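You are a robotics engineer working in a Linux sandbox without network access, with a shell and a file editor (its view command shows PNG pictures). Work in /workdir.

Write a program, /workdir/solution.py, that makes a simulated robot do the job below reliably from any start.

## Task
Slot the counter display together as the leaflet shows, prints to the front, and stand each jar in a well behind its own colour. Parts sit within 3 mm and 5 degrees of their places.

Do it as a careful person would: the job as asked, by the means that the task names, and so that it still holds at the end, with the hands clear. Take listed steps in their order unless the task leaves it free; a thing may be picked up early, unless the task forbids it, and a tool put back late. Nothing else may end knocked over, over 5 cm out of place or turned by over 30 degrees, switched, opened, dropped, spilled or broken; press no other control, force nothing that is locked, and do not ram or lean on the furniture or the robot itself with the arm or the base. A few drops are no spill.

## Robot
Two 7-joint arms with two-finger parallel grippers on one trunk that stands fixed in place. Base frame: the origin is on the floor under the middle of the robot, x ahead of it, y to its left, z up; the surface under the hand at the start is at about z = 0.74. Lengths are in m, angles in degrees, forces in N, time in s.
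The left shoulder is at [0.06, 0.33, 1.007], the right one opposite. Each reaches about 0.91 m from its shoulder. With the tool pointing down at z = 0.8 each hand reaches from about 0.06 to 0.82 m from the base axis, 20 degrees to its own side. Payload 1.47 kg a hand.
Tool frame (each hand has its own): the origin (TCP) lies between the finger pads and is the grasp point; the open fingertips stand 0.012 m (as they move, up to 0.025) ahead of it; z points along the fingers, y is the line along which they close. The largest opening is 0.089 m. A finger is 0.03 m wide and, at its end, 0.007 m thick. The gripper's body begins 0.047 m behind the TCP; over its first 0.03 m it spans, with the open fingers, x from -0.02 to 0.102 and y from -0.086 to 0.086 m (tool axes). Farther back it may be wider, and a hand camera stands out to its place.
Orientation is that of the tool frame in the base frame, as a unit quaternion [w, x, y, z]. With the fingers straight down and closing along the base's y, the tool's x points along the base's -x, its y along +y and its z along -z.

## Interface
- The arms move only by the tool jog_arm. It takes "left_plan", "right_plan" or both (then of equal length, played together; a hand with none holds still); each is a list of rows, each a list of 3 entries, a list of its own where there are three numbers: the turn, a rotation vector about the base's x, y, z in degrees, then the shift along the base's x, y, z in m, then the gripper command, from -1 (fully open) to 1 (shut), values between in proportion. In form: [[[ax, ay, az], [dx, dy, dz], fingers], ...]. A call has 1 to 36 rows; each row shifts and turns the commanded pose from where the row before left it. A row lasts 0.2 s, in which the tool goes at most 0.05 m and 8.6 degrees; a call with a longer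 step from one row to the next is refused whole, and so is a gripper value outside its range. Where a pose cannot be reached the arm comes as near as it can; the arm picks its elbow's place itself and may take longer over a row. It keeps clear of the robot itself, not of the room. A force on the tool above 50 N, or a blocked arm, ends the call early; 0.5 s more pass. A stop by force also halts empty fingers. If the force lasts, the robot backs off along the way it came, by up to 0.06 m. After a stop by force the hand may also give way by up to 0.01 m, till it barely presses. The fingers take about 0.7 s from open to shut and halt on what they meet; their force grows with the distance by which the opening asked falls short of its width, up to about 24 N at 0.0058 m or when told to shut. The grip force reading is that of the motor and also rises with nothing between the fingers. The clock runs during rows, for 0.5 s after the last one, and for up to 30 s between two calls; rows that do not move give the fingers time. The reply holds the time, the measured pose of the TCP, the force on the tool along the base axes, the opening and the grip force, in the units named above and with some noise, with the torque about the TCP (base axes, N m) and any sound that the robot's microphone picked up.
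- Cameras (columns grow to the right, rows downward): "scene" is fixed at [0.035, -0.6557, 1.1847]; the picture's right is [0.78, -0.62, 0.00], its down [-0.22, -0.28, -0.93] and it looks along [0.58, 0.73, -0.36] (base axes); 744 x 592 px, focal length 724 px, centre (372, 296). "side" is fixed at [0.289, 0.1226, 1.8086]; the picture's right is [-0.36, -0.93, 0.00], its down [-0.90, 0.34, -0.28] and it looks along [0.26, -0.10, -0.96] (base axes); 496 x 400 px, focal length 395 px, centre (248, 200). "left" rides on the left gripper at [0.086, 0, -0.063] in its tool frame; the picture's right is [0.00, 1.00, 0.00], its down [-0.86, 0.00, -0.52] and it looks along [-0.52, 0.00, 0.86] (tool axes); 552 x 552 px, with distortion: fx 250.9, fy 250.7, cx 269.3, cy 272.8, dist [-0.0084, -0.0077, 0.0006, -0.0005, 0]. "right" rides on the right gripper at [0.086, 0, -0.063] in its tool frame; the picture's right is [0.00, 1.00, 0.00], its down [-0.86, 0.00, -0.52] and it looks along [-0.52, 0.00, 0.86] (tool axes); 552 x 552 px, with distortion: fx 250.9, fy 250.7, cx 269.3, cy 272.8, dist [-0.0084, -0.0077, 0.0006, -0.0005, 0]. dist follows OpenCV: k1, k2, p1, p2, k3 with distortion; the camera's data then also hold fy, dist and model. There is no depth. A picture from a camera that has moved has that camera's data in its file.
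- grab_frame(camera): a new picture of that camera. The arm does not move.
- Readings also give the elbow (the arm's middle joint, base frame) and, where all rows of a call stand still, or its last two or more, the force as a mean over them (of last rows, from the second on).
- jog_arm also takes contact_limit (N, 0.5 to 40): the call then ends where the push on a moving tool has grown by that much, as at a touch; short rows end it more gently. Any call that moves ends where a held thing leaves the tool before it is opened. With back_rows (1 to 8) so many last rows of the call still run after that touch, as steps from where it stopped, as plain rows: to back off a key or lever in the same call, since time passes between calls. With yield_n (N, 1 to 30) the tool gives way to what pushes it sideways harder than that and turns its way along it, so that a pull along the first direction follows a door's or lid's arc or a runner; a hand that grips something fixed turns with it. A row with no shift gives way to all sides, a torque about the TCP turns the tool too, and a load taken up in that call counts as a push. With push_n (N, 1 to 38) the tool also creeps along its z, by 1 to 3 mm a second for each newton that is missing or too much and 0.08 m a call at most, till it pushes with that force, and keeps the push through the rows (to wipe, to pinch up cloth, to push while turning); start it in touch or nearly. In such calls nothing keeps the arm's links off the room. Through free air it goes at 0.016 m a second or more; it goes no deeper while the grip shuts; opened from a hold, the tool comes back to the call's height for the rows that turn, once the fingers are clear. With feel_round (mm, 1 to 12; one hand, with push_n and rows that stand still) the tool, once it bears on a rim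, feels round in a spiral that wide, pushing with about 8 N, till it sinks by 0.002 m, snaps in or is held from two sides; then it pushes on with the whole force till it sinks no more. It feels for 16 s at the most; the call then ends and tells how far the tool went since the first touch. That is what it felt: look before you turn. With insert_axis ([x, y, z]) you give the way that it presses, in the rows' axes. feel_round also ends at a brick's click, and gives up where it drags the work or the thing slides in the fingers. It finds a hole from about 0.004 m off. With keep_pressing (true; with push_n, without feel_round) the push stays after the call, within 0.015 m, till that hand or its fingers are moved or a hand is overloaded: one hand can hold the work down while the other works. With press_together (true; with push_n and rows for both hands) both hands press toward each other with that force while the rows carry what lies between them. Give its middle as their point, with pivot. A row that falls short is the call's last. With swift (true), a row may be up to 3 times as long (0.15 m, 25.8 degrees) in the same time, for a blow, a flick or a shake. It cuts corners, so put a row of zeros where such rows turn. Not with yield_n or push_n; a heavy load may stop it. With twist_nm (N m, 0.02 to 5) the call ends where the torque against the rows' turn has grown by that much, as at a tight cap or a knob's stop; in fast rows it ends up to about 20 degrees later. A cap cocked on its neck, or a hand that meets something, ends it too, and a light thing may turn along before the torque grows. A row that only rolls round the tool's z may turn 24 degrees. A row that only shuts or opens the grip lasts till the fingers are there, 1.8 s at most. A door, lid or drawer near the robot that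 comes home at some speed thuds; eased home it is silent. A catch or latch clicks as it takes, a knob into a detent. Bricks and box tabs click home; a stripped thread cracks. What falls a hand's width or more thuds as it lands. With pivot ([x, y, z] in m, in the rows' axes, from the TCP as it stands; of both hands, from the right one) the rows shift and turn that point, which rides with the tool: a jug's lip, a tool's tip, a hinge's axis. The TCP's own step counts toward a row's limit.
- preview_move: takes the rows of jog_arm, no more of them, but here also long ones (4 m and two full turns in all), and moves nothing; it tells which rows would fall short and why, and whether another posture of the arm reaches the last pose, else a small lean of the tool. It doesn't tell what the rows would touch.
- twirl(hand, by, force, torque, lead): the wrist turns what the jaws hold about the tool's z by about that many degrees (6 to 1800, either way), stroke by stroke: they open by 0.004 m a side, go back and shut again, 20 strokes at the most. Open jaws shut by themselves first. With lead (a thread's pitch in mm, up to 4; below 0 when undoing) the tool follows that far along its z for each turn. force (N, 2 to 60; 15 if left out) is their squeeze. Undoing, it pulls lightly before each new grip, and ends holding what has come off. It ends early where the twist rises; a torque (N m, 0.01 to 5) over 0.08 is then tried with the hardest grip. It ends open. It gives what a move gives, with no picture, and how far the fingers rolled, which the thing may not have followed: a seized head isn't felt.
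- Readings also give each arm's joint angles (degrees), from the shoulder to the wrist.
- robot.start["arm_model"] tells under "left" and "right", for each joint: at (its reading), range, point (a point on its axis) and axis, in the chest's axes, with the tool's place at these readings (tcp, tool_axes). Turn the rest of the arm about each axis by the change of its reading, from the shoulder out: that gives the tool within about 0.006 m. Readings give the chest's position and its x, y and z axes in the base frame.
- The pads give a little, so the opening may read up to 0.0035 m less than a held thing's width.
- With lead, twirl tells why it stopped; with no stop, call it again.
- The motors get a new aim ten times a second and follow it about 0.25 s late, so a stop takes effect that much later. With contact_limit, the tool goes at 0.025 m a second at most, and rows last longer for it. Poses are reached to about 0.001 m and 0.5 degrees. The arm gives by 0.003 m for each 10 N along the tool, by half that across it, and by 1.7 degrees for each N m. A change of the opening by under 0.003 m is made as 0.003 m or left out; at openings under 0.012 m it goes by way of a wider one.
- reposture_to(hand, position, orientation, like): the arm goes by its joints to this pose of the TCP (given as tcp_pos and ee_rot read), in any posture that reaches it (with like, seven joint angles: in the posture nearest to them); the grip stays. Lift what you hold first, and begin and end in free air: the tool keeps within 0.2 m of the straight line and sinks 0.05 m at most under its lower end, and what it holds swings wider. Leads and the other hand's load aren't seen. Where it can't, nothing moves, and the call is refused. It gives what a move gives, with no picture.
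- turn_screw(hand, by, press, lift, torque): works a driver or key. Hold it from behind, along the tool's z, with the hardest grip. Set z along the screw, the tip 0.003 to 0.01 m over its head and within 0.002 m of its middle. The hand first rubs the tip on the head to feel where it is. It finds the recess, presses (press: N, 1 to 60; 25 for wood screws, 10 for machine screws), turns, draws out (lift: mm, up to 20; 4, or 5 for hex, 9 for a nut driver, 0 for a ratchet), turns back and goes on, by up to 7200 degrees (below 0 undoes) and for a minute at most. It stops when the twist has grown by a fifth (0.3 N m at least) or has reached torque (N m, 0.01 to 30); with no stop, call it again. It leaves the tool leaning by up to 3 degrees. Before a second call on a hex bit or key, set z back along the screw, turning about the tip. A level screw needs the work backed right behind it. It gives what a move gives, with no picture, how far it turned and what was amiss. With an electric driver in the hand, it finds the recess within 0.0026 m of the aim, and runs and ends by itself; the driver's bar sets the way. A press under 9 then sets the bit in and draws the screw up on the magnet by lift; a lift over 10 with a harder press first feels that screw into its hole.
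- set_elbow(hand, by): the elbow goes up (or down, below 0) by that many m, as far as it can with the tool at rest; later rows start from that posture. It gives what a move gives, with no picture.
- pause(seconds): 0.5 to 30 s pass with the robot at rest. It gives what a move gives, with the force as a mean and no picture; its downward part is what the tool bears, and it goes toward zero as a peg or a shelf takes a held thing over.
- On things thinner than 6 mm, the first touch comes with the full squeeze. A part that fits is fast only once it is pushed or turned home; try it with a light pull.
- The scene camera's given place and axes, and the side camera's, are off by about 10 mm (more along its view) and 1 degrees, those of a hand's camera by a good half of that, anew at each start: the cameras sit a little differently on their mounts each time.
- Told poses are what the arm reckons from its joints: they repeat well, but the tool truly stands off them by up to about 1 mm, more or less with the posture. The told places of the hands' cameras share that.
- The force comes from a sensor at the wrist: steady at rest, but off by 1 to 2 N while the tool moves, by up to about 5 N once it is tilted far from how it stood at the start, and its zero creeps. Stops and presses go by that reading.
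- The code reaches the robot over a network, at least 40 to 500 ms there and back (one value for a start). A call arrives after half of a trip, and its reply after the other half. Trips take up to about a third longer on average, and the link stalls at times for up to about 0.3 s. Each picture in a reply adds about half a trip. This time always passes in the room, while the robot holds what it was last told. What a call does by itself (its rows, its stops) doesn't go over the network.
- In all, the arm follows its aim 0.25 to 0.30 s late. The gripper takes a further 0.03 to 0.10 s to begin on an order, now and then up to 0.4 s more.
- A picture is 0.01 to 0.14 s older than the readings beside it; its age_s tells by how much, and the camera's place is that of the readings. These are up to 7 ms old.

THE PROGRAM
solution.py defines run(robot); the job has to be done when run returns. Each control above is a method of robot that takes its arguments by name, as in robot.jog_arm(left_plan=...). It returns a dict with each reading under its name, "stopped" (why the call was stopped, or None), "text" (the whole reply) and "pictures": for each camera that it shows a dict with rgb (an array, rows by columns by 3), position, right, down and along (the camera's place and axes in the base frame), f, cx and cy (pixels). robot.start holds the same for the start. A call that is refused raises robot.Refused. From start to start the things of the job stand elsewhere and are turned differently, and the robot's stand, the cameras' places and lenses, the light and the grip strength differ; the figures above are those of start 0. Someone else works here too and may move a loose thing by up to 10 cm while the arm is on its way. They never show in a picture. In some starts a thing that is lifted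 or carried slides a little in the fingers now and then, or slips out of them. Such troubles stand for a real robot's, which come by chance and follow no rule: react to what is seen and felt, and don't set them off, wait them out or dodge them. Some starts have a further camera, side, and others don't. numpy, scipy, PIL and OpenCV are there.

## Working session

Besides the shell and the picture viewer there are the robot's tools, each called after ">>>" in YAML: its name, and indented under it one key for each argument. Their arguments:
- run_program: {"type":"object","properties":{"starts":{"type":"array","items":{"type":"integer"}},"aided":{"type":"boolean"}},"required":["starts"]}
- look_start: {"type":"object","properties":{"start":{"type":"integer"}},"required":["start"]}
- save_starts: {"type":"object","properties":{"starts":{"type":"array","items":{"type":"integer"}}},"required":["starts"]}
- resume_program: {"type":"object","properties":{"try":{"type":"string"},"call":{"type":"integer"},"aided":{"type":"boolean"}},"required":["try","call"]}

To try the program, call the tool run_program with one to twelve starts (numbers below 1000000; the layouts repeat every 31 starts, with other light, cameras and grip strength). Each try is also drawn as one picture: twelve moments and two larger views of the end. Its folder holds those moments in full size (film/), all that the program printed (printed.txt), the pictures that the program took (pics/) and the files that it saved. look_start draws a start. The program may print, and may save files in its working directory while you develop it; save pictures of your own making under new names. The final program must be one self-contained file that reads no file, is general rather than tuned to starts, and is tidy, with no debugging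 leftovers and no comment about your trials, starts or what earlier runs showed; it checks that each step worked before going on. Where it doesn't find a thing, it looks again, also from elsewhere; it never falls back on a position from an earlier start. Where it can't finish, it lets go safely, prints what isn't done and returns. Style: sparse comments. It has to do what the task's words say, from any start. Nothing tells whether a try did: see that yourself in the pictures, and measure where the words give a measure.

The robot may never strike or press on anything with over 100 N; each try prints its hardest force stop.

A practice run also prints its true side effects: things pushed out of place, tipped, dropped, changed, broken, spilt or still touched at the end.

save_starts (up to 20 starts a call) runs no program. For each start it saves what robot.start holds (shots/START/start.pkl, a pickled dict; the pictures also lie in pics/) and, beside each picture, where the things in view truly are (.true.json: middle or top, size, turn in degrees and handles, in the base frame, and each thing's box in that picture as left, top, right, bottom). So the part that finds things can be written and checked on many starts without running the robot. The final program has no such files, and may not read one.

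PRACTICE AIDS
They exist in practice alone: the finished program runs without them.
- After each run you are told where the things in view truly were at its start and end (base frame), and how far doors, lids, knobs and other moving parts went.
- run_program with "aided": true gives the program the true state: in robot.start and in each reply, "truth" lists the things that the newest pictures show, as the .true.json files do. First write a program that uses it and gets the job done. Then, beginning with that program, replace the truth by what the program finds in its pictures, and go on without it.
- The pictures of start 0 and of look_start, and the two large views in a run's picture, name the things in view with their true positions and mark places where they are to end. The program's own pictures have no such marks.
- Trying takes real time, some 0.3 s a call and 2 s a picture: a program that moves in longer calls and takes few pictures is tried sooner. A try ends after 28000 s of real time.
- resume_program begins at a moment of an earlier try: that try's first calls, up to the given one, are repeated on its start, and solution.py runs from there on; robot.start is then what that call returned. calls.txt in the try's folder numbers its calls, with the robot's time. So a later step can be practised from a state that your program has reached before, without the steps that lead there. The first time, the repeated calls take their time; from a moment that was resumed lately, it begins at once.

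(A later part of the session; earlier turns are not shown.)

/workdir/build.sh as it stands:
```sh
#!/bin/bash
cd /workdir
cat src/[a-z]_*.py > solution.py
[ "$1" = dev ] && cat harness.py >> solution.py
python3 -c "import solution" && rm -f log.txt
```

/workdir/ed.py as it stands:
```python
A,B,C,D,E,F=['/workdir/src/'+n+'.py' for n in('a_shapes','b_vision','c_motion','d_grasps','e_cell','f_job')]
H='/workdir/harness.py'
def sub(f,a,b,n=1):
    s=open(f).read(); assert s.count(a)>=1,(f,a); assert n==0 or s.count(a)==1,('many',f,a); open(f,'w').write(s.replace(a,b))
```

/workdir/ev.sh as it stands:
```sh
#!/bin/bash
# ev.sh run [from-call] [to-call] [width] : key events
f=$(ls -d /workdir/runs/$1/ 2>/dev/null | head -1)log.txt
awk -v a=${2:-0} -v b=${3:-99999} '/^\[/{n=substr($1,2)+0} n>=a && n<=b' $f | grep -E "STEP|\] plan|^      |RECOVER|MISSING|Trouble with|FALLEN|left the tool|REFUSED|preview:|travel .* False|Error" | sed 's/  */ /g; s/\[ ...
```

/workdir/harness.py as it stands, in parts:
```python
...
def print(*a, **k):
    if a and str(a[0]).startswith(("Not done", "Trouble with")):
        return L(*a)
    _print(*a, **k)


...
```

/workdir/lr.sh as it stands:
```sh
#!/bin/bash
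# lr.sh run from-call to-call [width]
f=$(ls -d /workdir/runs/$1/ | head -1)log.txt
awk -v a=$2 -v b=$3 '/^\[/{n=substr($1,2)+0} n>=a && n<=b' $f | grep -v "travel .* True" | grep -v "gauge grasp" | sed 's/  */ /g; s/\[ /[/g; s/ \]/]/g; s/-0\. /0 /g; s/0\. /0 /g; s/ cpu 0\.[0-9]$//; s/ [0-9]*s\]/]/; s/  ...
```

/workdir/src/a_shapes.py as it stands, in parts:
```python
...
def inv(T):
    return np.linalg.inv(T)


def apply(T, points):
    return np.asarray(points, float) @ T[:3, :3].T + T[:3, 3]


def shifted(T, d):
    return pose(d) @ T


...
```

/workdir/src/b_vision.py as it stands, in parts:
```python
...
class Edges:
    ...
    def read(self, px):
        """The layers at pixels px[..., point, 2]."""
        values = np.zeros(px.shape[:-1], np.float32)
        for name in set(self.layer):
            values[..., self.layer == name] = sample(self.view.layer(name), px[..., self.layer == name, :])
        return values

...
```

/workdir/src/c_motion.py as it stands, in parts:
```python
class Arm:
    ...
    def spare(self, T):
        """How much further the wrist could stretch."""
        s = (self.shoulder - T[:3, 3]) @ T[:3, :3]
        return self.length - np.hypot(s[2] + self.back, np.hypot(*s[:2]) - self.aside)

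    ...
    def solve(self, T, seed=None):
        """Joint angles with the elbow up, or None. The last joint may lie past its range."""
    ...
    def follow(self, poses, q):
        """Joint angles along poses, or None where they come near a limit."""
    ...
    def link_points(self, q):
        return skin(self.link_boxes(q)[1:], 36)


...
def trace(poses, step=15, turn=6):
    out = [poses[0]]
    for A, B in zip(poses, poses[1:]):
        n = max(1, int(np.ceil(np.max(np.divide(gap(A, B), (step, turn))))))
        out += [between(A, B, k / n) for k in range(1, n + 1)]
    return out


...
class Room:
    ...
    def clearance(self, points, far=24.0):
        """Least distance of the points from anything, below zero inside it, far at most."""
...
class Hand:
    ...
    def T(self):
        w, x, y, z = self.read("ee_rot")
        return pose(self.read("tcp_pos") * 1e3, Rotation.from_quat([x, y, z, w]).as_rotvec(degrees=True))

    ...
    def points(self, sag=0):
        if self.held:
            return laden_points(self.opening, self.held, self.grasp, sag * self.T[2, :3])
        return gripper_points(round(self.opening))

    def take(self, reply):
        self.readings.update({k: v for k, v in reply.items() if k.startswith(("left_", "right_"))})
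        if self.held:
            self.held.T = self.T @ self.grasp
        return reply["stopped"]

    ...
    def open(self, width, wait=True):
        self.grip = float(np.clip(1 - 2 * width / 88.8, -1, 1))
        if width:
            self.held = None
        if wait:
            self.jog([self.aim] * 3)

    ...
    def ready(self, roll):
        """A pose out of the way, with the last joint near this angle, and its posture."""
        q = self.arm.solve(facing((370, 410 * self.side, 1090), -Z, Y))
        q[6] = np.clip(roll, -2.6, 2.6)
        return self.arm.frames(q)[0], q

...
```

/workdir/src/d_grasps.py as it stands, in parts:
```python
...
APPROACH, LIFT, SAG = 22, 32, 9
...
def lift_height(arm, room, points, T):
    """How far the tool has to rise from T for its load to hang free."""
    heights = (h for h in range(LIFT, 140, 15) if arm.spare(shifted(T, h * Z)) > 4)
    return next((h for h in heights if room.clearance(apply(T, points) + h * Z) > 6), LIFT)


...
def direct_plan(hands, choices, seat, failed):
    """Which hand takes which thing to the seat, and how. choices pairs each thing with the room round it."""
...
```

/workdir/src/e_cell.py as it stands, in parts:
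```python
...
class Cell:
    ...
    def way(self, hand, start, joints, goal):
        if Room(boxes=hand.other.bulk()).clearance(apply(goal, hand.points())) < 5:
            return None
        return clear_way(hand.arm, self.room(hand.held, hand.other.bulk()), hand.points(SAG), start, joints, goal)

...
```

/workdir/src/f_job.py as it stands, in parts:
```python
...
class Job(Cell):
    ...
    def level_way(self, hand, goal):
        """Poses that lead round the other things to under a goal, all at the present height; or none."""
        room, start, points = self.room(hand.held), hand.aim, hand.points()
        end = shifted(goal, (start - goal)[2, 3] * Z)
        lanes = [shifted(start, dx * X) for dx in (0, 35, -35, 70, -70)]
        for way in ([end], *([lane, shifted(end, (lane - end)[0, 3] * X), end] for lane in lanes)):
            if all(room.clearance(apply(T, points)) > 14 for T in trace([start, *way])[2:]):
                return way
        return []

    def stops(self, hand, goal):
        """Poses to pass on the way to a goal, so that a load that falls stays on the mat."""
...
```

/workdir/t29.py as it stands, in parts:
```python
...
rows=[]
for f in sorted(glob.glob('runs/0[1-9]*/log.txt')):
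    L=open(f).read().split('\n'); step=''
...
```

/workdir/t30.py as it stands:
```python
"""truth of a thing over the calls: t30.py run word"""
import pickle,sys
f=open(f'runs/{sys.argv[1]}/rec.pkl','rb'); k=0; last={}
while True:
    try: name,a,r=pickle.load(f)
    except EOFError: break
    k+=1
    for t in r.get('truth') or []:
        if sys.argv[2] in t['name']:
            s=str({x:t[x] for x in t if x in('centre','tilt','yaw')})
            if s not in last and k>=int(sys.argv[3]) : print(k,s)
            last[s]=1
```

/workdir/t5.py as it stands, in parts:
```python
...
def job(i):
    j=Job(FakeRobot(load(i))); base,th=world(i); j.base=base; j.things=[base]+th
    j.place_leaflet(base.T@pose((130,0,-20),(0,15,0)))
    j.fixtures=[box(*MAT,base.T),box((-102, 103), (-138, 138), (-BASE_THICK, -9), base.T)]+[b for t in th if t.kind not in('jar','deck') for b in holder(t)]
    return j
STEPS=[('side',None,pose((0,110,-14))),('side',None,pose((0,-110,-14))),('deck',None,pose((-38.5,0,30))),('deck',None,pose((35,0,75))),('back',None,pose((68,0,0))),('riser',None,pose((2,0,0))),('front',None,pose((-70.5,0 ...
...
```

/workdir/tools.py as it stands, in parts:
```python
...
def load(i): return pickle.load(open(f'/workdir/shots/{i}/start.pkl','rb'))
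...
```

```bash
cd /workdir; cat > t32.py <<'EOF'
from t5 import *
import t5
np.set_printoptions(precision=0,suppress=True)
for i in map(int,sys.argv[1:]):
    j=job(i); B=j.base.T; out=[]
    for k,c,S in STEPS:
        cand=[t for t in j.things if t.kind==k and t.colour==c and not t.placed]
        if k!='jar': t=cand[0]; t.T=B@S; t.placed=True; continue
        p=direct_plan(j.hands,[(t,j.room(t)) for t in cand],B@S,[])[0]; t=p.thing; g=p.grip.tool
        h=p.hand; h.held,h.grasp=t,inv(g); h.readings[h.name+'_opening']=p.grip.width/1e3
        o=h.other; T,q=o.ready(0); o.readings[o.name+'_tcp_pos']=T[:3,3]/1e3; o.readings[o.name+'_ee_rot']=np.roll(Rotation.from_matrix(T[:3,:3]).as_quat(),1); o.readings[o.name+'_joint angles']=np.degrees(q)
        def at(T):
            h.aim=T; h.readings[h.name+'_tcp_pos']=T[:3,3]/1e3; h.readings[h.name+'_ee_rot']=np.roll(Rotation.from_matrix(T[:3,:3]).as_quat(),1); t.T=T@h.grasp
        rel=lambda T:'%d,%d,%d'%tuple(apply(inv(B),(T@h.grasp)[:3,3])+20*Z)
        a=t.T@p.take.stance@g; at(a); lh=lift_height(h.arm,j.room(t),h.points(SAG),a); a=shifted(a,lh*Z); at(a); q=h.arm.solve(a,p.take.joints)
        goal=shifted(B@S@p.put.stance@g,36*Z); s_=h.name[0]+' tilt%d '%np.degrees(np.arccos(-g[2,2]))+rel(a)
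        for s in j.stops(h,goal)+[goal]:
            w=j.way(h,h.aim,q,s)
            if w is None:
                room=j.room(t); qq=h.arm.solve(s,q)
                s_+=' | ?(%s c%d l%d sp%d)'%(rel(s),room.clearance(apply(s,h.points(SAG))),room.clearance(h.arm.link_points(qq)) if qq is not None else -99,h.arm.spare(s))
            elif w: q=h.arm.follow(trace([h.aim,*w],50,15),q)[-1]; s_+=' | '+' '.join(map(rel,w)); at(s)
        h.held=None; t.T=B@S; t.placed=True; print(i,c,s_)
EOF
(timeout 550 python3 t32.py 6 > v/a.txt & timeout 550 python3 t32.py 0 > v/b.txt; wait); cat v/a.txt v/b.txt
```

```text
6 pine r tilt45 -80,-285,32 | 15,-165,135 35,-165,135 | 15,-165,135 15,78,135 35,78,135
6 lemon r tilt29 -80,-365,32 | ?(-76,-190,32 c11 l24 sp273) | ?(35,-190,32 c11 l24 sp169) | -80,-365,62 35,-165,135 | 15,-165,135 15,26,135 35,26,135
6 rose l tilt14 -150,-205,32 | ?(35,-190,32 c11 l-99 sp-20) | ?(35,-165,135 c20 l-99 sp-24) | -150,-205,62 -25,-26,135 35,-26,135
6 lake r tilt14 60,-365,32 | 60,-365,62 35,-165,135 | 15,-78,135 35,-78,135
6 pine r tilt14 56,-266,32 | -38,-165,90 | -58,78,90 -38,78,90
6 lemon r tilt14 -10,-365,32 | -80,-365,32 | -98,-190,32 -78,-190,32 | -78,-190,47 -58,-190,47 -38,-190,32 | -38,-165,90 | -58,26,90 -38,26,90
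6 rose r tilt0 -10,-285,32 | -10,-285,47 -38,-190,47 -38,-190,32 | -38,-165,90 | -58,-26,90 -38,-26,90
6 lake r tilt0 -150,-325,32 | -150,-325,47 -58,-190,47 -38,-190,32 | -38,-165,90 | -58,-78,90 -38,-78,90
0 pine r tilt29 70,-294,32 | 35,-165,135 | 15,-165,135 15,78,135 35,78,135
0 lemon r tilt14 -10,-365,32 | -10,-365,82 35,-165,135 | 15,26,135 35,26,135
0 rose l tilt14 -150,-205,32 | -150,-205,47 -25,-190,47 35,-190,32 | 35,-165,135 | 15,-26,135 35,-26,135
0 lake r tilt14 60,-365,32 | 60,-365,47 35,-190,47 35,-190,32 | 35,-165,135 | 15,-78,135 35,-78,135
0 pine r tilt29 -66,-300,32 | ?(-38,-190,32 c11 l24 sp275) | -38,-165,90 | -58,78,90 -38,78,90
0 lemon r tilt0 -80,-365,32 | -80,-365,47 -38,-190,47 -38,-190,32 | -38,-165,90 | -58,26,90 -38,26,90
0 rose r tilt0 -10,-285,32 | -10,-285,47 -38,-190,47 -38,-190,32 | -38,-165,90 | -58,-26,90 -38,-26,90
0 lake r tilt0 -150,-325,32 | -150,-325,47 -58,-190,47 -38,-190,32 | -38,-165,90 | -58,-78,90 -38,-78,90
```

```bash
cd /workdir; cat > e21.py <<'EOF'
from ed import *
sub(F, '''        """Poses that lead round the other things to under a goal, all at the present height; or none."""
        room, start, points = self.room(hand.held), hand.aim, hand.points()
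''', '''        """Poses that lead round the other things to under a goal, all at about the present height; or none."""
        room, start, points = self.room(hand.held), shifted(hand.aim, 6 * Z), hand.points(SAG)
''')
sub(F, '''            if all(room.clearance(apply(T, points)) > 14 for T in trace([start, *way])[2:]):
''', '''            if all(min(room.clearance(apply(T, points)), hand.arm.spare(T)) > 14 for T in trace([start, *way])[2:]):
''')
EOF
python3 e21.py; ./build.sh; (timeout 550 python3 t32.py 6 > v/a.txt & timeout 550 python3 t32.py 0 > v/b.txt; wait); cat v/a.txt v/b.txt
```

```text
6 pine r tilt45 -80,-285,32 | 15,-165,135 35,-165,135 | 15,-165,135 15,78,135 35,78,135
6 lemon r tilt29 -80,-365,32 | -80,-365,38 | ?(-76,-190,38 c17 l24 sp273) | ?(35,-190,38 c17 l24 sp168) | -80,-365,68 35,-165,135 | 15,-165,135 15,26,135 35,26,135
6 rose l tilt14 -150,-205,32 | ?(35,-165,135 c20 l-99 sp-24) | -150,-205,62 -25,-26,135 35,-26,135
6 lake r tilt14 60,-365,32 | 60,-365,62 35,-165,135 | 15,-78,135 35,-78,135
6 pine r tilt14 56,-266,32 | 56,-266,47 -38,-190,47 -38,-190,38 | -38,-165,90 | -58,78,90 -38,78,90
6 lemon r tilt14 -10,-365,32 | -80,-365,38 | -78,-190,38 | -38,-190,38 | -38,-165,90 | -58,26,90 -38,26,90
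6 rose r tilt0 -10,-285,32 | -38,-190,38 | -38,-165,90 | -58,-26,90 -38,-26,90
6 lake r tilt0 -150,-325,32 | -38,-190,38 | -38,-165,90 | -58,-78,90 -38,-78,90
0 pine r tilt29 70,-294,32 | 35,-165,135 | 15,-165,135 15,78,135 35,78,135
0 lemon r tilt14 -10,-365,32 | -10,-365,82 35,-165,135 | 15,26,135 35,26,135
0 rose l tilt14 -150,-205,32 | 15,-190,38 35,-190,38 | 35,-165,135 | 15,-26,135 35,-26,135
0 lake r tilt14 60,-365,32 | 35,-190,38 | 35,-165,135 | 15,-78,135 35,-78,135
0 pine r tilt29 -66,-300,32 | ?(-38,-190,38 c17 l24 sp275) | -38,-165,90 | -58,78,90 -38,78,90
0 lemon r tilt0 -80,-365,32 | -38,-190,38 | -38,-165,90 | -58,26,90 -38,26,90
0 rose r tilt0 -10,-285,32 | -38,-190,38 | -38,-165,90 | -58,-26,90 -38,-26,90
0 lake r tilt0 -150,-325,32 | -38,-190,38 | -38,-165,90 | -58,-78,90 -38,-78,90
```

```bash
cd /workdir; sed -e "s/^                s_+=' | ?(/                ww=route(h.arm,j.room(t,o.bulk()),h.points(SAG),h.aim,s); ps=ww and h.arm.follow(trace([h.aim,*ww],50,15),q); print('   route',ww and [rel(T) for T in ww],'follow',ps and [int(room.clearance(h.arm.link_points(x))) for x in ps],np.degrees(q),qq is not None and np.degrees(qq))\n&/" t32.py > t33.py; (timeout 550 python3 t33.py 6 > v/a.txt & timeout 550 python3 t33.py 0 > v/b.txt; wait); grep route v/a.txt v/b.txt
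```

```text
v/a.txt:   route ['-76,-190,38'] follow None [ 17.  16.  -5. 121. -43.  42. -75.] [   5.   16.   13.  130.  -38.    5. -143.]
v/a.txt:   route ['-80,-365,88', '15,-190,88', '35,-190,38'] follow None [ 17.  16.  -5. 121. -43.  42. -75.] [  -3.   33.   21.  106.  -36.   16. -152.]
v/a.txt:   route ['35,-165,135'] follow None [  51.   36.   -3.   90.  -14.   45. -122.] False
v/b.txt:   route ['-58,-190,38', '-38,-190,38'] follow None [ 26.  14.  -4. 124. -42.  46. -67.] [  20.   14.    1.  129.  -50.   13. -113.]
```

```bash
cd /workdir; grep -H -E "MISSING|could not be gripped|\] seek " runs/02[1-9]*/log.txt | grep -v "Trouble with" | grep -E "^runs/02[159]" | sed 's#runs/##; s#/log.txt##; s/ cpu.*//' | grep -v "029_start6" | cut -c1-110 | awk '{printf "%s | ", $0} END{print ""}' | sed 's/_start/:/g; s/ [0-9]*s\]/]/g'
```

```text
021:101:[111] seek ['deck'] | 021:101:[513] seek ['lemon'] | 021:110:[206] seek ['deck'] | 021:110:[353] seek ['header'] | 021:110:[385] seek ['header'] | 021:110:[385] RECOVER Trouble('it could not be gripped') | 021:110:[495] MISSING [('lake', None)] | 021:110:[519] seek ['lake'] | 021:110:[640] seek ['lemon'] | 021:110:[726] seek ['lake'] | 021:111:[288] seek ['front'] | 021:113:[167] seek ['deck'] | 021:113:[202] seek ['deck'] | 021:113:[579] seek ['lemon'] | 021:98:[185] seek ['side'] | 021:98:[185] RECOVER Trouble('it could not be gripped') | 021:98:[386] seek ['header'] | 021:98:[467] seek ['pine'] | 025:121:[502] seek ['pine'] | 025:121:[566] seek ['lemon'] | 025:123:[514] seek ['lemon'] | 025:124:[583] seek ['lake'] | 025:125:[212] seek ['deck'] | 025:125:[432] seek ['lemon'] | 025:125:[650] seek ['lake'] | 025:126:[483] seek ['pine'] | 025:127:[141] seek ['side'] | 029:15:[326] seek ['header'] | 029:22:[442] seek ['lake']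 | 029:22:[442] RECOVER Trouble('it could not be gripped') | 
```

```bash
cd /workdir; cat > t34.py <<'EOF'
"""loose things that jumped (moved by someone): which, when, and was it the hand's next target"""
import pickle,sys,glob,re,numpy as np
for d in sorted(glob.glob('runs/02[1-9]_*')):
    try: f=open(d+'/rec.pkl','rb')
    except: continue
    L=open(d+'/log.txt').read().split('\n')
    steps=[(int(l[1:].split()[0]),l.split('STEP')[1].split(' real')[0]) for l in L if 'STEP' in l]
    slips=[int(l[1:].split()[0]) for l in L if 'left the tool' in l]
    k=0; known=[]; out=[]
    while True:
        try: name,a,r=pickle.load(f)
        except Exception: break
        k+=1
        tcp=[np.array(r[h+'_tcp_pos'])*1e3 for h in('left','right') if h+'_tcp_pos' in r]
        for t in r.get('truth') or []:
            c=np.array(t['centre'])*1e3; n=t['name']
            z0={'jar deck':756}.get(n,777 if 'salts' in n else None)
            if z0 is None or abs(c[2]-z0)>1.5 or t.get('tilt',0)>3: continue
            if not any(m==n and np.linalg.norm(c-p)<8 for m,p in known):
                known.append((n,c))
                if k>75 and not any(0<=k-s<40 for s in slips):
                    st=[s for s in steps if s[0]<=k]
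                    out.append('%s@%d in[%s]'%(n.split()[0 if 'salts' in n else 1],k,st[-1][1].strip()[:14] if st else 'survey'))
    if out: print(d[5:].replace('_start',':'),*out)
EOF
python3 t34.py
```

```text
021:113 deck@142 in[2 lower deck]
022:17 deck@127 in[1 right side b] deck@127 in[1 right side b] pine@127 in[1 right side b] lemon@127 in[1 right side b] rose@127 in[1 right side b] lake@127 in[1 right side b] pine@127 in[1 right side b] lemon@127 in[1 right side b] rose@127 in[1 right side b] lake@127 in[1 right side b] lake@138 in[1 right side b] lemon@138 in[1 right side b] lemon@596 in[3 upper deck] rose@596 in[3 upper deck] lake@596 in[3 upper deck] pine@596 in[3 upper deck] lemon@596 in[3 upper deck] lake@596 in[3 upper deck]
025:121 pine@475 in[12 pine jar in] pine@476 in[12 pine jar in]
025:124 lake@557 in[15 lake jar in]
025:125 deck@186 in[3 upper deck]
025:126 pine@458 in[12 pine jar in]
026:14 deck@258 in[2 lower deck]
026:2 deck@267 in[2 lower deck]
027:13 pine@330 in[8 pine jar in ] lake@840 in[15 lake jar in]
027:17 lemon@459 in[9 lemon jar in] lake@1696 in[13 lake jar in]
027:21 lake@571 in[11 lake jar in] pine@660 in[12 pine jar in] lake@872 in[15 lake jar in]
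027:24 lemon@707 in[13 lemon jar i] lake@1686 in[14 lake jar in]
027:6 deck@175 in[3 upper deck]
028:3 rose@499 in[10 rose jar in]
028:30 pine@335 in[8 pine jar in ]
028:5 pine@328 in[8 pine jar in ] rose@492 in[10 rose jar in]
029:22 lake@417 in[11 lake jar in]
```

```bash
cd /workdir; echo '{}' > cfg.json; ./build.sh dev
```

```text
(no output)
```

>>> run_program:
  starts: [130,134,135,137,138,140,148,149]
  aided: true

```text
start 130: the program ran to its end; ended at 1215 s after 650 calls; force stops 0; side effects: none; picture: runs/030_start130/film.png
truly, at the start (base frame, m): stepped side board middle [0.673, -0.107, 0.816], turned -90.0 degrees; stepped side board middle [0.673, -0.155, 0.816], turned -90.0 degrees; jar deck middle [0.517, 0.35, 0.756], turned -90.0 degrees; jar deck middle [0.517, 0.065, 0.756], turned -90.0 degrees; low front board middle [0.585, 0.35, 0.771], turned -90.0 degrees; riser board middle [0.696, 0.35, 0.793], turned -90.0 degrees; tall back board middle [0.752, 0.35, 0.831], turned -90.0 degrees; header sign middle [0.64, 0.35, 0.794], turned -90.0 degrees; pine bath salts jar middle [0.726, -0.201, 0.777], turned -105.0 degrees; lemon bath salts jar middle [0.59, -0.3, 0.777], turned -77.0 degrees; rose bath salts jar middle [0.52, -0.14, 0.777], turned -100.0 degrees; lake bath salts jar middle [0.73, -0.3, 0.777], turned -73.0 degrees; pine bath salts jar middle [0.59, -0.22, 0.777], turned -96.0 degrees; lemon bath salts jar middle [0.66, -0.3, 0.777], turned -69.0 degrees; rose bath salts jar middle [0.66, -0.22, 0.777], turned -92.0 degrees; lake bath salts jar middle [0.52, -0.26, 0.777], turned -115.0 degrees
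truly, at the end (base frame, m): stepped side board middle [0.67, 0.175, 0.822], turned -90.0 degrees; stepped side board middle [0.67, -0.045, 0.822], turned -90.0 degrees; jar deck middle [0.705, 0.065, 0.851], turned -90.0 degrees; jar deck middle [0.632, 0.065, 0.806], turned -90.0 degrees; low front board middle [0.599, 0.065, 0.791], turned -90.0 degrees; riser board middle [0.672, 0.065, 0.813], turned -90.0 degrees; tall back board middle [0.738, 0.066, 0.851], turned -90.0 degrees; header sign middle [0.738, 0.065, 0.951], turned -90.0 degrees; pine bath salts jar middle [0.633, 0.144, 0.831], turned -74.0 degrees; lemon bath salts jar middle [0.705, 0.092, 0.876], turned -1.0 degrees; rose bath salts jar middle [0.706, 0.039, 0.876], turned -92.0 degrees; lake bath salts jar middle [0.706, -0.013, 0.876], turned -29.0 degrees; pine bath salts jar middle [0.706, 0.142, 0.876], turned -73.0 degrees; lemon bath salts jar middle [0.632, 0.092, 0.831], turned -17.0 degrees; rose bath salts jar middle [0.632, 0.039, 0.831], turned -80.0 degrees; lake bath salts jar middle [0.631, -0.012, 0.831], turned -99.0 degrees
R342:iinsith; done 16 real 1281

start 134: the program ran to its end; ended at 1183 s after 688 calls; force stops 0; side effects: none; picture: runs/030_start134/film.png
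truly, at the start (base frame, m): stepped side board middle [0.623, -0.207, 0.816], turned -90.0 degrees; stepped side board middle [0.623, -0.255, 0.816], turned -90.0 degrees; jar deck middle [0.467, 0.25, 0.756], turned -90.0 degrees; jar deck middle [0.467, -0.035, 0.756], turned -90.0 degrees; low front board middle [0.535, 0.25, 0.771], turned -90.0 degrees; riser board middle [0.646, 0.25, 0.793], turned -90.0 degrees; tall back board middle [0.702, 0.25, 0.831], turned -90.0 degrees; header sign middle [0.59, 0.25, 0.794], turned -90.0 degrees; pine bath salts jar middle [0.68, -0.32, 0.777], turned -104.0 degrees; lemon bath salts jar middle [0.54, -0.4, 0.777], turned -77.0 degrees; rose bath salts jar middle [0.47, -0.24, 0.777], turned -100.0 degrees; lake bath salts jar middle [0.675, -0.413, 0.777], turned 15.0 degrees; pine bath salts jar middle [0.551, -0.315, 0.777], turned -128.0 degrees; lemon bath salts jar middle [0.61, -0.4, 0.777], turned -69.0 degrees; rose bath salts jar middle [0.61, -0.32, 0.777], turned -92.0 degrees; lake bath salts jar middle [0.47, -0.36, 0.777], turned -115.0 degrees
truly, at the end (base frame, m): stepped side board middle [0.621, 0.075, 0.822], turned -90.0 degrees; stepped side board middle [0.621, -0.145, 0.822], turned -90.0 degrees; jar deck middle [0.656, -0.035, 0.851], turned -90.0 degrees; jar deck middle [0.582, -0.035, 0.806], turned -90.0 degrees; low front board middle [0.549, -0.035, 0.791], turned -90.0 degrees; riser board middle [0.623, -0.035, 0.813], turned -90.0 degrees; tall back board middle [0.689, -0.034, 0.851], turned -90.0 degrees; header sign middle [0.689, -0.035, 0.951], turned -90.0 degrees; pine bath salts jar middle [0.657, 0.043, 0.876], turned -67.0 degrees; lemon bath salts jar middle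 [0.581, -0.009, 0.831], turned -127.0 degrees; rose bath salts jar middle [0.656, -0.061, 0.876], turned -19.0 degrees; lake bath salts jar middle [0.583, -0.113, 0.831], turned 28.0 degrees; pine bath salts jar middle [0.583, 0.042, 0.831], turned -105.0 degrees; lemon bath salts jar middle [0.657, -0.009, 0.876], turned -107.0 degrees; rose bath salts jar middle [0.582, -0.062, 0.831], turned -79.0 degrees; lake bath salts jar middle [0.655, -0.114, 0.876], turned -109.0 degrees
R569:icnbg; relay2; done 16 real 1280

start 135: the program ran to its end; ended at 1122 s after 623 calls; force stops 0; side effects: none; picture: runs/030_start135/film.png
truly, at the start (base frame, m): stepped side board middle [0.623, -0.107, 0.816], turned -90.0 degrees; stepped side board middle [0.623, -0.155, 0.816], turned -90.0 degrees; jar deck middle [0.483, 0.401, 0.756], turned 86.0 degrees; jar deck middle [0.467, 0.065, 0.756], turned -90.0 degrees; low front board middle [0.535, 0.35, 0.771], turned -90.0 degrees; riser board middle [0.646, 0.35, 0.793], turned -90.0 degrees; tall back board middle [0.702, 0.35, 0.831], turned -90.0 degrees; header sign middle [0.59, 0.35, 0.794], turned -90.0 degrees; pine bath salts jar middle [0.696, -0.224, 0.777], turned -166.0 degrees; lemon bath salts jar middle [0.54, -0.3, 0.777], turned -77.0 degrees; rose bath salts jar middle [0.47, -0.14, 0.777], turned -100.0 degrees; lake bath salts jar middle [0.68, -0.3, 0.777], turned -73.0 degrees; pine bath salts jar middle [0.549, -0.23, 0.777], turned 125.0 degrees; lemon bath salts jar middle [0.61, -0.3, 0.777], turned -69.0 degrees; rose bath salts jar middle [0.61, -0.22, 0.777], turned -92.0 degrees; lake bath salts jar middle [0.469, -0.273, 0.777], turned -148.0 degrees
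truly, at the end (base frame, m): stepped side board middle [0.621, 0.175, 0.822], turned -90.0 degrees; stepped side board middle [0.621, -0.045, 0.822], turned -90.0 degrees; jar deck middle [0.655, 0.065, 0.851], turned 90.0 degrees; jar deck middle [0.582, 0.066, 0.806], turned -90.0 degrees; low front board middle [0.549, 0.065, 0.791], turned -90.0 degrees; riser board middle [0.623, 0.066, 0.813], turned -90.0 degrees; tall back board middle [0.689, 0.066, 0.851], turned -90.0 degrees; header sign middle [0.689, 0.066, 0.951], turned -90.0 degrees; pine bath salts jar middle [0.656, 0.144, 0.876], turned -118.0 degrees; lemon bath salts jar middle [0.582, 0.092, 0.831], turned -62.0 degrees; rose bath salts jar middle [0.656, 0.04, 0.876], turned -92.0 degrees; lake bath salts jar middle [0.657, -0.012, 0.876], turned -52.0 degrees; pine bath salts jar middle [0.581, 0.145, 0.831], turned 145.0 degrees; lemon bath salts jar middle [0.655, 0.092, 0.876], turned -8.0 degrees; rose bath salts jar middle [0.583, 0.04, 0.831], turned -70.0 degrees; lake bath salts jar middle [0.583, -0.012, 0.831], turned -134.0 degrees
done 16 real 1166

start 137: the program ran to its end; ended at 1185 s after 680 calls; force stops 0; side effects: none; picture: runs/030_start137/film.png
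truly, at the start (base frame, m): stepped side board middle [0.673, -0.007, 0.816], turned -90.0 degrees; stepped side board middle [0.673, -0.055, 0.816], turned -90.0 degrees; jar deck middle [0.517, 0.45, 0.756], turned -90.0 degrees; jar deck middle [0.517, 0.165, 0.756], turned -90.0 degrees; low front board middle [0.585, 0.45, 0.771], turned -90.0 degrees; riser board middle [0.696, 0.45, 0.793], turned -90.0 degrees; tall back board middle [0.752, 0.45, 0.831], turned -90.0 degrees; header sign middle [0.64, 0.45, 0.794], turned -90.0 degrees; pine bath salts jar middle [0.73, -0.12, 0.777], turned -104.0 degrees; lemon bath salts jar middle [0.59, -0.2, 0.777], turned -77.0 degrees; rose bath salts jar middle [0.501, -0.059, 0.777], turned 139.0 degrees; lake bath salts jar middle [0.73, -0.2, 0.777], turned -73.0 degrees; pine bath salts jar middle [0.59, -0.12, 0.777], turned -96.0 degrees; lemon bath salts jar middle [0.66, -0.2, 0.777], turned -69.0 degrees; rose bath salts jar middle [0.66, -0.12, 0.777], turned -92.0 degrees; lake bath salts jar middle [0.522, -0.146, 0.777], turned 74.0 degrees
truly, at the end (base frame, m): stepped side board middle [0.67, 0.275, 0.822], turned -90.0 degrees; stepped side board middle [0.67, 0.055, 0.822], turned -90.0 degrees; jar deck middle [0.705, 0.166, 0.851], turned -90.0 degrees; jar deck middle [0.631, 0.166, 0.806], turned -90.0 degrees; low front board middle [0.599, 0.165, 0.791], turned -90.0 degrees; riser board middle [0.672, 0.165, 0.813], turned -90.0 degrees; tall back board middle [0.737, 0.165, 0.851], turned -90.0 degrees; header sign middle [0.737, 0.164, 0.951], turned -90.0 degrees; pine bath salts jar middle [0.63, 0.244, 0.831], turned -80.0 degrees; lemon bath salts jar middle [0.704, 0.191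, 0.876], turned 71.0 degrees; rose bath salts jar middle [0.705, 0.14, 0.876], turned 126.0 degrees; lake bath salts jar middle [0.631, 0.088, 0.831], turned -57.0 degrees; pine bath salts jar middle [0.705, 0.244, 0.876], turned -88.0 degrees; lemon bath salts jar middle [0.631, 0.192, 0.831], turned -18.0 degrees; rose bath salts jar middle [0.632, 0.141, 0.831], turned -70.0 degrees; lake bath salts jar middle [0.705, 0.087, 0.876], turned 87.0 degrees
R179:idnl; R403:tlhwsoiw; done 16 real 1265

start 138: the program ran to its end; ended at 1068 s after 657 calls; force stops 0; side effects: none; picture: runs/030_start138/film.png
truly, at the start (base frame, m): stepped side board middle [0.623, -0.157, 0.816], turned -90.0 degrees; stepped side board middle [0.623, -0.205, 0.816], turned -90.0 degrees; jar deck middle [0.449, 0.315, 0.756], turned 103.0 degrees; jar deck middle [0.467, 0.015, 0.756], turned -90.0 degrees; low front board middle [0.535, 0.3, 0.771], turned -90.0 degrees; riser board middle [0.646, 0.3, 0.793], turned -90.0 degrees; tall back board middle [0.702, 0.3, 0.831], turned -90.0 degrees; header sign middle [0.59, 0.3, 0.794], turned -90.0 degrees; pine bath salts jar middle [0.7, -0.276, 0.777], turned 180.0 degrees; lemon bath salts jar middle [0.54, -0.35, 0.777], turned -77.0 degrees; rose bath salts jar middle [0.46, -0.217, 0.777], turned -80.0 degrees; lake bath salts jar middle [0.68, -0.35, 0.777], turned -73.0 degrees; pine bath salts jar middle [0.54, -0.27, 0.777], turned -96.0 degrees; lemon bath salts jar middle [0.61, -0.35, 0.777], turned -69.0 degrees; rose bath salts jar middle [0.609, -0.283, 0.777], turned 135.0 degrees; lake bath salts jar middle [0.47, -0.31, 0.777], turned -115.0 degrees
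truly, at the end (base frame, m): stepped side board middle [0.62, 0.125, 0.822], turned -90.0 degrees; stepped side board middle [0.62, -0.095, 0.822], turned -90.0 degrees; jar deck middle [0.656, 0.015, 0.851], turned 90.0 degrees; jar deck middle [0.582, 0.015, 0.806], turned -90.0 degrees; low front board middle [0.549, 0.015, 0.791], turned -90.0 degrees; riser board middle [0.622, 0.015, 0.813], turned -90.0 degrees; tall back board middle [0.689, 0.015, 0.851], turned -90.0 degrees; header sign middle [0.689, 0.015, 0.951], turned -90.0 degrees; pine bath salts jar middle [0.583, 0.093, 0.831], turned -157.0 degrees; lemon bath salts jar middle [0.656, 0.042, 0.876], turned 14.0 degrees; rose bath salts jar middle [0.582, -0.011, 0.831], turned -80.0 degrees; lake bath salts jar middle [0.581, -0.062, 0.831], turned -110.0 degrees; pine bath salts jar middle [0.654, 0.094, 0.876], turned -36.0 degrees; lemon bath salts jar middle [0.581, 0.041, 0.831], turned -124.0 degrees; rose bath salts jar middle [0.655, -0.011, 0.876], turned -158.0 degrees; lake bath salts jar middle [0.657, -0.063, 0.876], turned -110.0 degrees
R362:idnl; done 16 real 1193

start 140: the program ran to its end; ended at 1054 s after 637 calls; force stops 0; side effects: none; picture: runs/030_start140/film.png
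truly, at the start (base frame, m): stepped side board middle [0.673, -0.057, 0.816], turned -90.0 degrees; stepped side board middle [0.673, -0.105, 0.816], turned -90.0 degrees; jar deck middle [0.515, 0.432, 0.756], turned -91.0 degrees; jar deck middle [0.517, 0.115, 0.756], turned -90.0 degrees; low front board middle [0.585, 0.4, 0.771], turned -90.0 degrees; riser board middle [0.696, 0.4, 0.793], turned -90.0 degrees; tall back board middle [0.752, 0.4, 0.831], turned -90.0 degrees; header sign middle [0.64, 0.4, 0.794], turned -90.0 degrees; pine bath salts jar middle [0.73, -0.17, 0.777], turned -104.0 degrees; lemon bath salts jar middle [0.59, -0.25, 0.777], turned -77.0 degrees; rose bath salts jar middle [0.522, -0.107, 0.777], turned -38.0 degrees; lake bath salts jar middle [0.746, -0.267, 0.777], turned 171.0 degrees; pine bath salts jar middle [0.59, -0.17, 0.777], turned -96.0 degrees; lemon bath salts jar middle [0.66, -0.25, 0.777], turned -69.0 degrees; rose bath salts jar middle [0.66, -0.17, 0.777], turned -92.0 degrees; lake bath salts jar middle [0.52, -0.21, 0.777], turned -115.0 degrees
truly, at the end (base frame, m): stepped side board middle [0.671, 0.225, 0.822], turned -90.0 degrees; stepped side board middle [0.67, 0.005, 0.822], turned -90.0 degrees; jar deck middle [0.706, 0.115, 0.851], turned -90.0 degrees; jar deck middle [0.632, 0.115, 0.806], turned -90.0 degrees; low front board middle [0.6, 0.115, 0.791], turned -90.0 degrees; riser board middle [0.672, 0.116, 0.813], turned -90.0 degrees; tall back board middle [0.738, 0.116, 0.851], turned -90.0 degrees; header sign middle [0.738, 0.116, 0.951], turned -90.0 degrees; pine bath salts jar middle [0.631, 0.194, 0.831], turned -66.0 degrees; lemon bath salts jar middle [0.705,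 0.141, 0.876], turned -1.0 degrees; rose bath salts jar middle [0.706, 0.089, 0.876], turned -32.0 degrees; lake bath salts jar middle [0.705, 0.037, 0.876], turned -157.0 degrees; pine bath salts jar middle [0.707, 0.192, 0.876], turned -97.0 degrees; lemon bath salts jar middle [0.631, 0.142, 0.831], turned -10.0 degrees; rose bath salts jar middle [0.632, 0.089, 0.831], turned -47.0 degrees; lake bath salts jar middle [0.632, 0.037, 0.831], turned -116.0 degrees
R150:idnl; done 16 real 1153

start 148: the program ran to its end; ended at 1392 s after 630 calls; force stops 0; side effects: none; picture: runs/030_start148/film.png
truly, at the start (base frame, m): stepped side board middle [0.623, -0.107, 0.816], turned -90.0 degrees; stepped side board middle [0.623, -0.155, 0.816], turned -90.0 degrees; jar deck middle [0.467, 0.35, 0.756], turned -90.0 degrees; jar deck middle [0.469, 0.021, 0.756], turned 92.0 degrees; low front board middle [0.535, 0.35, 0.771], turned -90.0 degrees; riser board middle [0.646, 0.35, 0.793], turned -90.0 degrees; tall back board middle [0.702, 0.35, 0.831], turned -90.0 degrees; header sign middle [0.59, 0.35, 0.794], turned -90.0 degrees; pine bath salts jar middle [0.68, -0.22, 0.777], turned -104.0 degrees; lemon bath salts jar middle [0.54, -0.3, 0.777], turned -77.0 degrees; rose bath salts jar middle [0.453, -0.171, 0.777], turned 113.0 degrees; lake bath salts jar middle [0.671, -0.309, 0.777], turned -23.0 degrees; pine bath salts jar middle [0.54, -0.22, 0.777], turned -96.0 degrees; lemon bath salts jar middle [0.61, -0.3, 0.777], turned -69.0 degrees; rose bath salts jar middle [0.61, -0.22, 0.777], turned -92.0 degrees; lake bath salts jar middle [0.453, -0.277, 0.777], turned 51.0 degrees
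truly, at the end (base frame, m): stepped side board middle [0.621, 0.175, 0.822], turned -90.0 degrees; stepped side board middle [0.62, -0.045, 0.822], turned -90.0 degrees; jar deck middle [0.656, 0.064, 0.851], turned -90.0 degrees; jar deck middle [0.582, 0.065, 0.806], turned 90.0 degrees; low front board middle [0.55, 0.065, 0.791], turned -90.0 degrees; riser board middle [0.623, 0.065, 0.813], turned -90.0 degrees; tall back board middle [0.689, 0.065, 0.851], turned -90.0 degrees; header sign middle [0.689, 0.065, 0.951], turned -90.0 degrees; pine bath salts jar middle [0.583, 0.144, 0.831], turned -52.0 degrees; lemon bath salts jar middle [0.582, 0.091, 0.831], turned -63.0 degrees; rose bath salts jar middle [0.582, 0.039, 0.831], turned 115.0 degrees; lake bath salts jar middle [0.656, -0.014, 0.876], turned -1.0 degrees; pine bath salts jar middle [0.657, 0.142, 0.876], turned -36.0 degrees; lemon bath salts jar middle [0.656, 0.09, 0.876], turned -17.0 degrees; rose bath salts jar middle [0.656, 0.038, 0.876], turned -38.0 degrees; lake bath salts jar middle [0.582, -0.013, 0.831], turned 64.0 degrees
R315:tlhwsoiw; done 16 real 1377

start 149: the program ran to its end; ended at 1141 s after 612 calls; force stops 0; side effects: none; picture: runs/030_start149/film.png
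truly, at the start (base frame, m): stepped side board middle [0.573, -0.107, 0.816], turned -90.0 degrees; stepped side board middle [0.573, -0.155, 0.816], turned -90.0 degrees; jar deck middle [0.425, 0.418, 0.756], turned 98.0 degrees; jar deck middle [0.407, 0.117, 0.756], turned -102.0 degrees; low front board middle [0.485, 0.35, 0.771], turned -90.0 degrees; riser board middle [0.596, 0.35, 0.793], turned -90.0 degrees; tall back board middle [0.652, 0.35, 0.831], turned -90.0 degrees; header sign middle [0.54, 0.35, 0.794], turned -90.0 degrees; pine bath salts jar middle [0.63, -0.22, 0.777], turned -104.0 degrees; lemon bath salts jar middle [0.479, -0.28, 0.777], turned -168.0 degrees; rose bath salts jar middle [0.42, -0.14, 0.777], turned -100.0 degrees; lake bath salts jar middle [0.63, -0.3, 0.777], turned -73.0 degrees; pine bath salts jar middle [0.49, -0.22, 0.777], turned -96.0 degrees; lemon bath salts jar middle [0.56, -0.3, 0.777], turned -69.0 degrees; rose bath salts jar middle [0.56, -0.22, 0.777], turned -92.0 degrees; lake bath salts jar middle [0.42, -0.26, 0.777], turned -115.0 degrees
truly, at the end (base frame, m): stepped side board middle [0.57, 0.175, 0.822], turned -90.0 degrees; stepped side board middle [0.571, -0.045, 0.822], turned -90.0 degrees; jar deck middle [0.606, 0.065, 0.851], turned 90.0 degrees; jar deck middle [0.532, 0.065, 0.806], turned -90.0 degrees; low front board middle [0.499, 0.065, 0.791], turned -90.0 degrees; riser board middle [0.572, 0.065, 0.813], turned -90.0 degrees; tall back board middle [0.638, 0.065, 0.851], turned -90.0 degrees; header sign middle [0.638, 0.066, 0.951], turned -90.0 degrees; pine bath salts jar middle [0.607, 0.144, 0.876], turned -60.0 degrees; lemon bath salts jar middle [0.532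, 0.09, 0.831], turned -152.0 degrees; rose bath salts jar middle [0.606, 0.039, 0.876], turned -91.0 degrees; lake bath salts jar middle [0.608, -0.013, 0.876], turned -53.0 degrees; pine bath salts jar middle [0.532, 0.142, 0.831], turned -27.0 degrees; lemon bath salts jar middle [0.607, 0.092, 0.876], turned -1.0 degrees; rose bath salts jar middle [0.533, 0.039, 0.831], turned -78.0 degrees; lake bath salts jar middle [0.533, -0.013, 0.831], turned -99.0 degrees
done 16 real 1229
```

```bash
cd /workdir; ./lr.sh 030_start130 322 372 190 | grep -v "\] rep\|n[0-9]* \[3[67]" | head -40; echo; ./ev.sh 030_start134 530 600 200; ./lr.sh 030_start134 538 548 190
```

```text
[322] jog l n10 c8 [737.2 84.9 1038.7] F [-0.2 0.4 -0.5] w12.7 J7 -86 
[322] misfit 0.5 0.0 -0.5 [0.2 0 -0.5 0 0.1 0.1]
[324] fit [323, 324] header 0.68/234 [2.3 -0.3 0.2 -0.1 -1.3 0.2]
[324] fit [323, 324] header 0.68/234 [2.3 -0.3 0.2 -0.1 -1.3 0.2]
[324] misfit 2.4 0.3 -0.1 [1.9 -0.3 -0.3 -0.1 -1.4 0.4]
[324] STEP 8 pine jar in the upper deck real 746
[324] misfit 114.8 361.8 -99.0 [-116. -361.5 -98.8 -0.2 0.2 -0.3]
[324] misfit 21.5 342.3 -99.2 [20.2 -342.4 -99.4 0 0.2 -0.3]
[324] plan thing [590.6 -218.9 748.3 -0.2 0 -0.1]
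 right c5.5 w36 tip [5.8 0 34.9] z [0.7 0 -0.7] y [0 1. 0.] take w58 [0 0 -75.] put h0.0 [0 0 -8.] cpu 3.5
[328] jog r n20 [578.3 -170.1 840.] F [-0.1 -0.2 0.3] w12.7 J7 -37 
[329] jog r n2 [578.2 -170.4 839.9] F [-0.2 -0.2 0.2] w58.0 J7 -37 
[330] fit [330] pine 0.64/76 [0.9 -3.5 -1.3 -0.1 0 -0.]
[330] fit [330] lake 0.97/64
[331] jog r n16 c6 [586.3 -209.6 798.6] F [-0.2 0 0.1] w58.0 J7 -36 
[332] fit [332] pine 0.49/92 [-0.4 0.8 0.4 0 0.1 -0.]
[333] jog r n2 [586.4 -209.5 798.6] F [-0.1 -0.1 0.3] w35.9 J7 -36 
[334] jog r n7 c15 [586.2 -209.9 831.] F [-0.1 0 -0.5] w35.5 J7 -38 
[336] jog r n15 [694.4 -97.3 935.7] F [-0.1 -0.1 -0.2] w35.5 J7 -89 
[338] jog r n22 [693.9 145.2 935.2] F [-0.3 0 -0.5] w35.5 J7 -95 
[340] jog l n12 [524.3 247.8 922.1] F [-1. -0.4 -0.4] w12.7 J7 -165 
[340] post eye [-220.6 127.5 171.]
[342] fit [341, 342] header 0.61/80 [-0.2 -0.4 -0.1 0.1 0.6 -0.1]; front 0.97/288 [-0.3 0.5 -0.2 0 0.2 0.]; pine 0.08/132 [-1.6 0.1 1.4 0 -0.3 0.1]
[342] fit [341, 342] header 0.61/80 [-0.2 -0.4 -0.1 0.1 0.6 -0.1]; front 0.97/288 [-0.3 0.5 -0.2 0 0.2 0.]; pine 0.34/105 [2.8 -0.1 0.9 0 -4. -0.]
[342] RECOVER Trouble('it is not seen in the hand')
[346] jog r n31 [586. -209.4 838.9] F [-0.4 -0.1 0.3] w35.5 J7 -39 
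[347] jog r n24 c5 [585.7 -209.3 819.2] F [0 -0.3 0.4] w35.5 J7 -37 stopped in row 13 (right hand): the force on the tool changed by as much as was asked; the commanded pose now lies on the 
[348] jog r n2 [585.7 -209.3 819.2] F [-0.1 -0.1 0.1] w41.6 J7 -37 
[349] jog r n10 c8 [585.5 -209.6 869.3] F [-0.4 -0.1 0.3] w42.0 J7 -41 
[349] put_back
[354] jog r n11 [513.3 -157.7 1003.3] F [-0.5 -0.3 0.1] w12.7 J7 134 
[357] jog r n2 [460.9 -156.6 985.7] F [-0.4 -0.3 0.2] w12.7 J7 135 
[360] jog r n3 [509.7 -106.7 1013.3] F [-0.4 -0.3 0.2] w12.7 J7 140 
[363] jog r n3 [565.7 -157.1 1020.5] F [-0.3 -0.1 0.] w12.7 J7 133 
[366] jog r n8 [522. -277. 1007.2] F [-0.3 0.1 0.] w12.7 J7 131 
[372] jog r n10 [511.8 -177.3 1007.] F [-0.1 -0.2 0.2] w12.7 J7 -119 

[539] STEP 15 lake jar in the lower deck
[539] plan thing [675.9 -411.7 748.3 0.1 0.1 -0.2]
 right c8.0 w36 tip [2.1 0 44.9] z [0.3 0 -1.] y [0 -1. -0.] take w58 [0 0 45.] put h5.6 [0 0 8.]
[569] FALLEN lake [694.2 -320 767.3] tilt 90 true [([693, -320, 767], 90), ([655, -114, 876], 0)]
[569] RECOVER Trouble('it could not be gripped')
[569] Trouble with the lake jar in the lower deck: it could not be gripped.
[569] STEP 15 lake jar in the lower deck
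[569] plan thing [689.1 -348.1 767.7 -70.3 63.2 49.]
 right c3.2 w36 tip [5.1 0 29.9] z [1. 0 0.3] y [0 1. 0.] take w58 [0 0 15.] meet [490.3 -188.4 846.2 -26.8 26.8 87.1]
 left c3.9 w36 tip [0 0 44.9] z [0 0 -1.] y [0 1. 0.] take w58 [0 0 -90.] put h5.3 [0 0 0.]
[600] travel right False
[539] fit [538, 539] header 0.42/60 [0.2 -0.6 0.3 0.2 0.6 -0.1]; rose 0.78/187 [-0.6 -0.2 -2.9 0.2 -0.5 -0.]
[539] fit [538, 539] header 0.42/60 [0.2 -0.6 0.3 0.2 0.6 -0.1]; rose 0.79/188 [-0.6 -0.2 2.1 0.2 -0.5 0.]
[539] misfit 0.7 1.0 0.8 [-0.6 -0.9 0.7 0.1 -0.1 -0.1]
[539] STEP 15 lake jar in the lower deck real 1038
[539] misfit 94.1 299.2 -55.0 [92.6 -299.3 -55.5 0.1 0.4 -0.3]
[539] plan thing [675.9 -411.7 748.3 0.1 0.1 -0.2]
 right c8.0 w36 tip [2.1 0 44.9] z [0.3 0 -1.] y [0 -1. -0.] take w58 [0 0 45.] put h5.6 [0 0 8.] cpu 1.4
[541] jog l n23 [369.9 410.1 1090.1] F [0 -0.3 -0.3] w12.7 J7 147 
[543] jog r n23 [666. -422.3 854.5] F [0 0.3 0.4] w41.6 J7 -61 
[544] jog r n2 [665.6 -421.8 853.5] F [-0.5 0.4 0.5] w57.6 J7 -61 
[545] fit [545] lake 0.83/94 [-0.3 1. 0.6 0 0 0.]
[546] jog r n12 c6 [673. -415.9 817.4] F [-0.3 0.4 0.2] w57.6 J7 -60 
[547] fit [547] lake 0.00/93 [6. 6. 0 0 0 0.]
[548] jog r n10 c8 [666.9 -423. 854.3] F [-0.5 0.4 0.2] w57.6 J7 -61 
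```

```bash
cd /workdir; python3 t30.py 030_start134 lake 540 | head -8; ./lr.sh 030_start134 548 556 150; cat fv.py | head -20; grep "fit .*pine" runs/030_start130/log.txt | sed -E 's/^\[([0-9]+).*pine ([0-9.]+\/[0-9]+).*/\1:\2/' | tr '\n' ' '
```

```text
546 {'centre': [0.693, -0.32, 0.767], 'yaw': -10.0, 'tilt': 90}
579 {'centre': [0.692, -0.32, 0.767], 'yaw': -9.0, 'tilt': 90}
580 {'centre': [0.692, -0.32, 0.799], 'yaw': -9.0, 'tilt': 90}
582 {'centre': [0.489, -0.174, 0.869], 'yaw': 26.0, 'tilt': 34}
583 {'centre': [0.489, -0.174, 0.869], 'yaw': 26.0, 'tilt': 33}
599 {'centre': [0.581, -0.113, 0.867], 'yaw': 30.0, 'tilt': 1}
605 {'centre': [0.583, -0.113, 0.868], 'yaw': 30.0, 'tilt': 0}
606 {'centre': [0.582, -0.114, 0.849], 'yaw': 30.0, 'tilt': 0}
[548] jog r n10 c8 [666.9 -423. 854.3] F [-0.5 0.4 0.2] w57.6 J7 -61 
[550] jog r n19 [599.8 -348.7 1002.1] F [-1.2 0.6 -0.2] w57.6 J7 110 
[553] jog r n2 [548.3 -348.1 986.6] F [-1.2 0.6 -0.1] w57.6 J7 112 
[556] jog r n3 [596.7 -298.6 1012.2] F [-1.5 1.4 -0.3] w57.6 J7 116 
from dev import *
import sys,os
def loadfit(run,n):
    d='/workdir/runs/'+run if os.path.isdir('/workdir/runs/'+run) else glob.glob('/workdir/runs/%s*'%run)[0]; r=pickle.load(open(f'{d}/fit{n}.pkl','rb')); views=[]
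    for w in r['views']:
        m=Mount(); m.T=w['mount']
        pic=dict(rgb=np.zeros((552,552,3),np.uint8),f=w['f'][0],fy=w['f'][1],cx=w['centre'][0]+.5,cy=w['centre'][1]+.5,dist=w['dist'])
        v=View(pic,w['tool'],m,w['hands']); v.error=w['error']; v.id=w['id']; v.truth=w['truth']
        v.rgb=cv2.imread(f"{d}/v{w['id']}.png")[...,::-1].astype(np.float32); views.append(v)
    things=[];targets=[]
    for k,c,T,p,tg in r['things']:
        t=Thing(k,T,c); t.placed=p; things.append(t)
        if tg: targets.append(t)
    return views,things,targets
def around(v,ts,half):
    px=np.vstack([v.project(apply(t.T,t.shape.points)) for t in ts]); px=px[v.inside(px)]
    c=552-(px.min(0)+px.max(0))/2 if len(px) else np.array([276,276]); c=np.clip(c,half,552-half).astype(int)
    return (c[0]-half,c[1]-half,c[0]+half,c[1]+half)
if __name__=='__main__':
    run=sys.argv[1]; half=int(sys.argv[2]); ims=[]
88:0.75/544 92:0.94/62 122:0.90/97 330:0.64/76 330:0.30/82 332:0.49/92 342:0.08/132 342:0.34/105 379:0.71/94 379:0.88/8 381:0.55/83 391:0.83/127 395:0.79/129 395:0.78/129 398:0.79/128 398:0.78/128 402:0.80/183 402:0.80/183 475:0.52/96 506:0.79/94 508:0.69/84 520:0.73/129 520:0.74/129 524:0.77/135 524:0.75/138 527:0.69/136 527:0.70/133 531:0.71/184 531:0.71/184 640:0.89/199 
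```

```bash
cd /workdir; python3 - <<'EOF'
import cv2,numpy as np
a=[cv2.imread('runs/030_start130/v%d.png'%n) for n in (332,341,342)]
cv2.imwrite('v/f.png',np.hstack(a))
EOF
```

```text
(no output)
```

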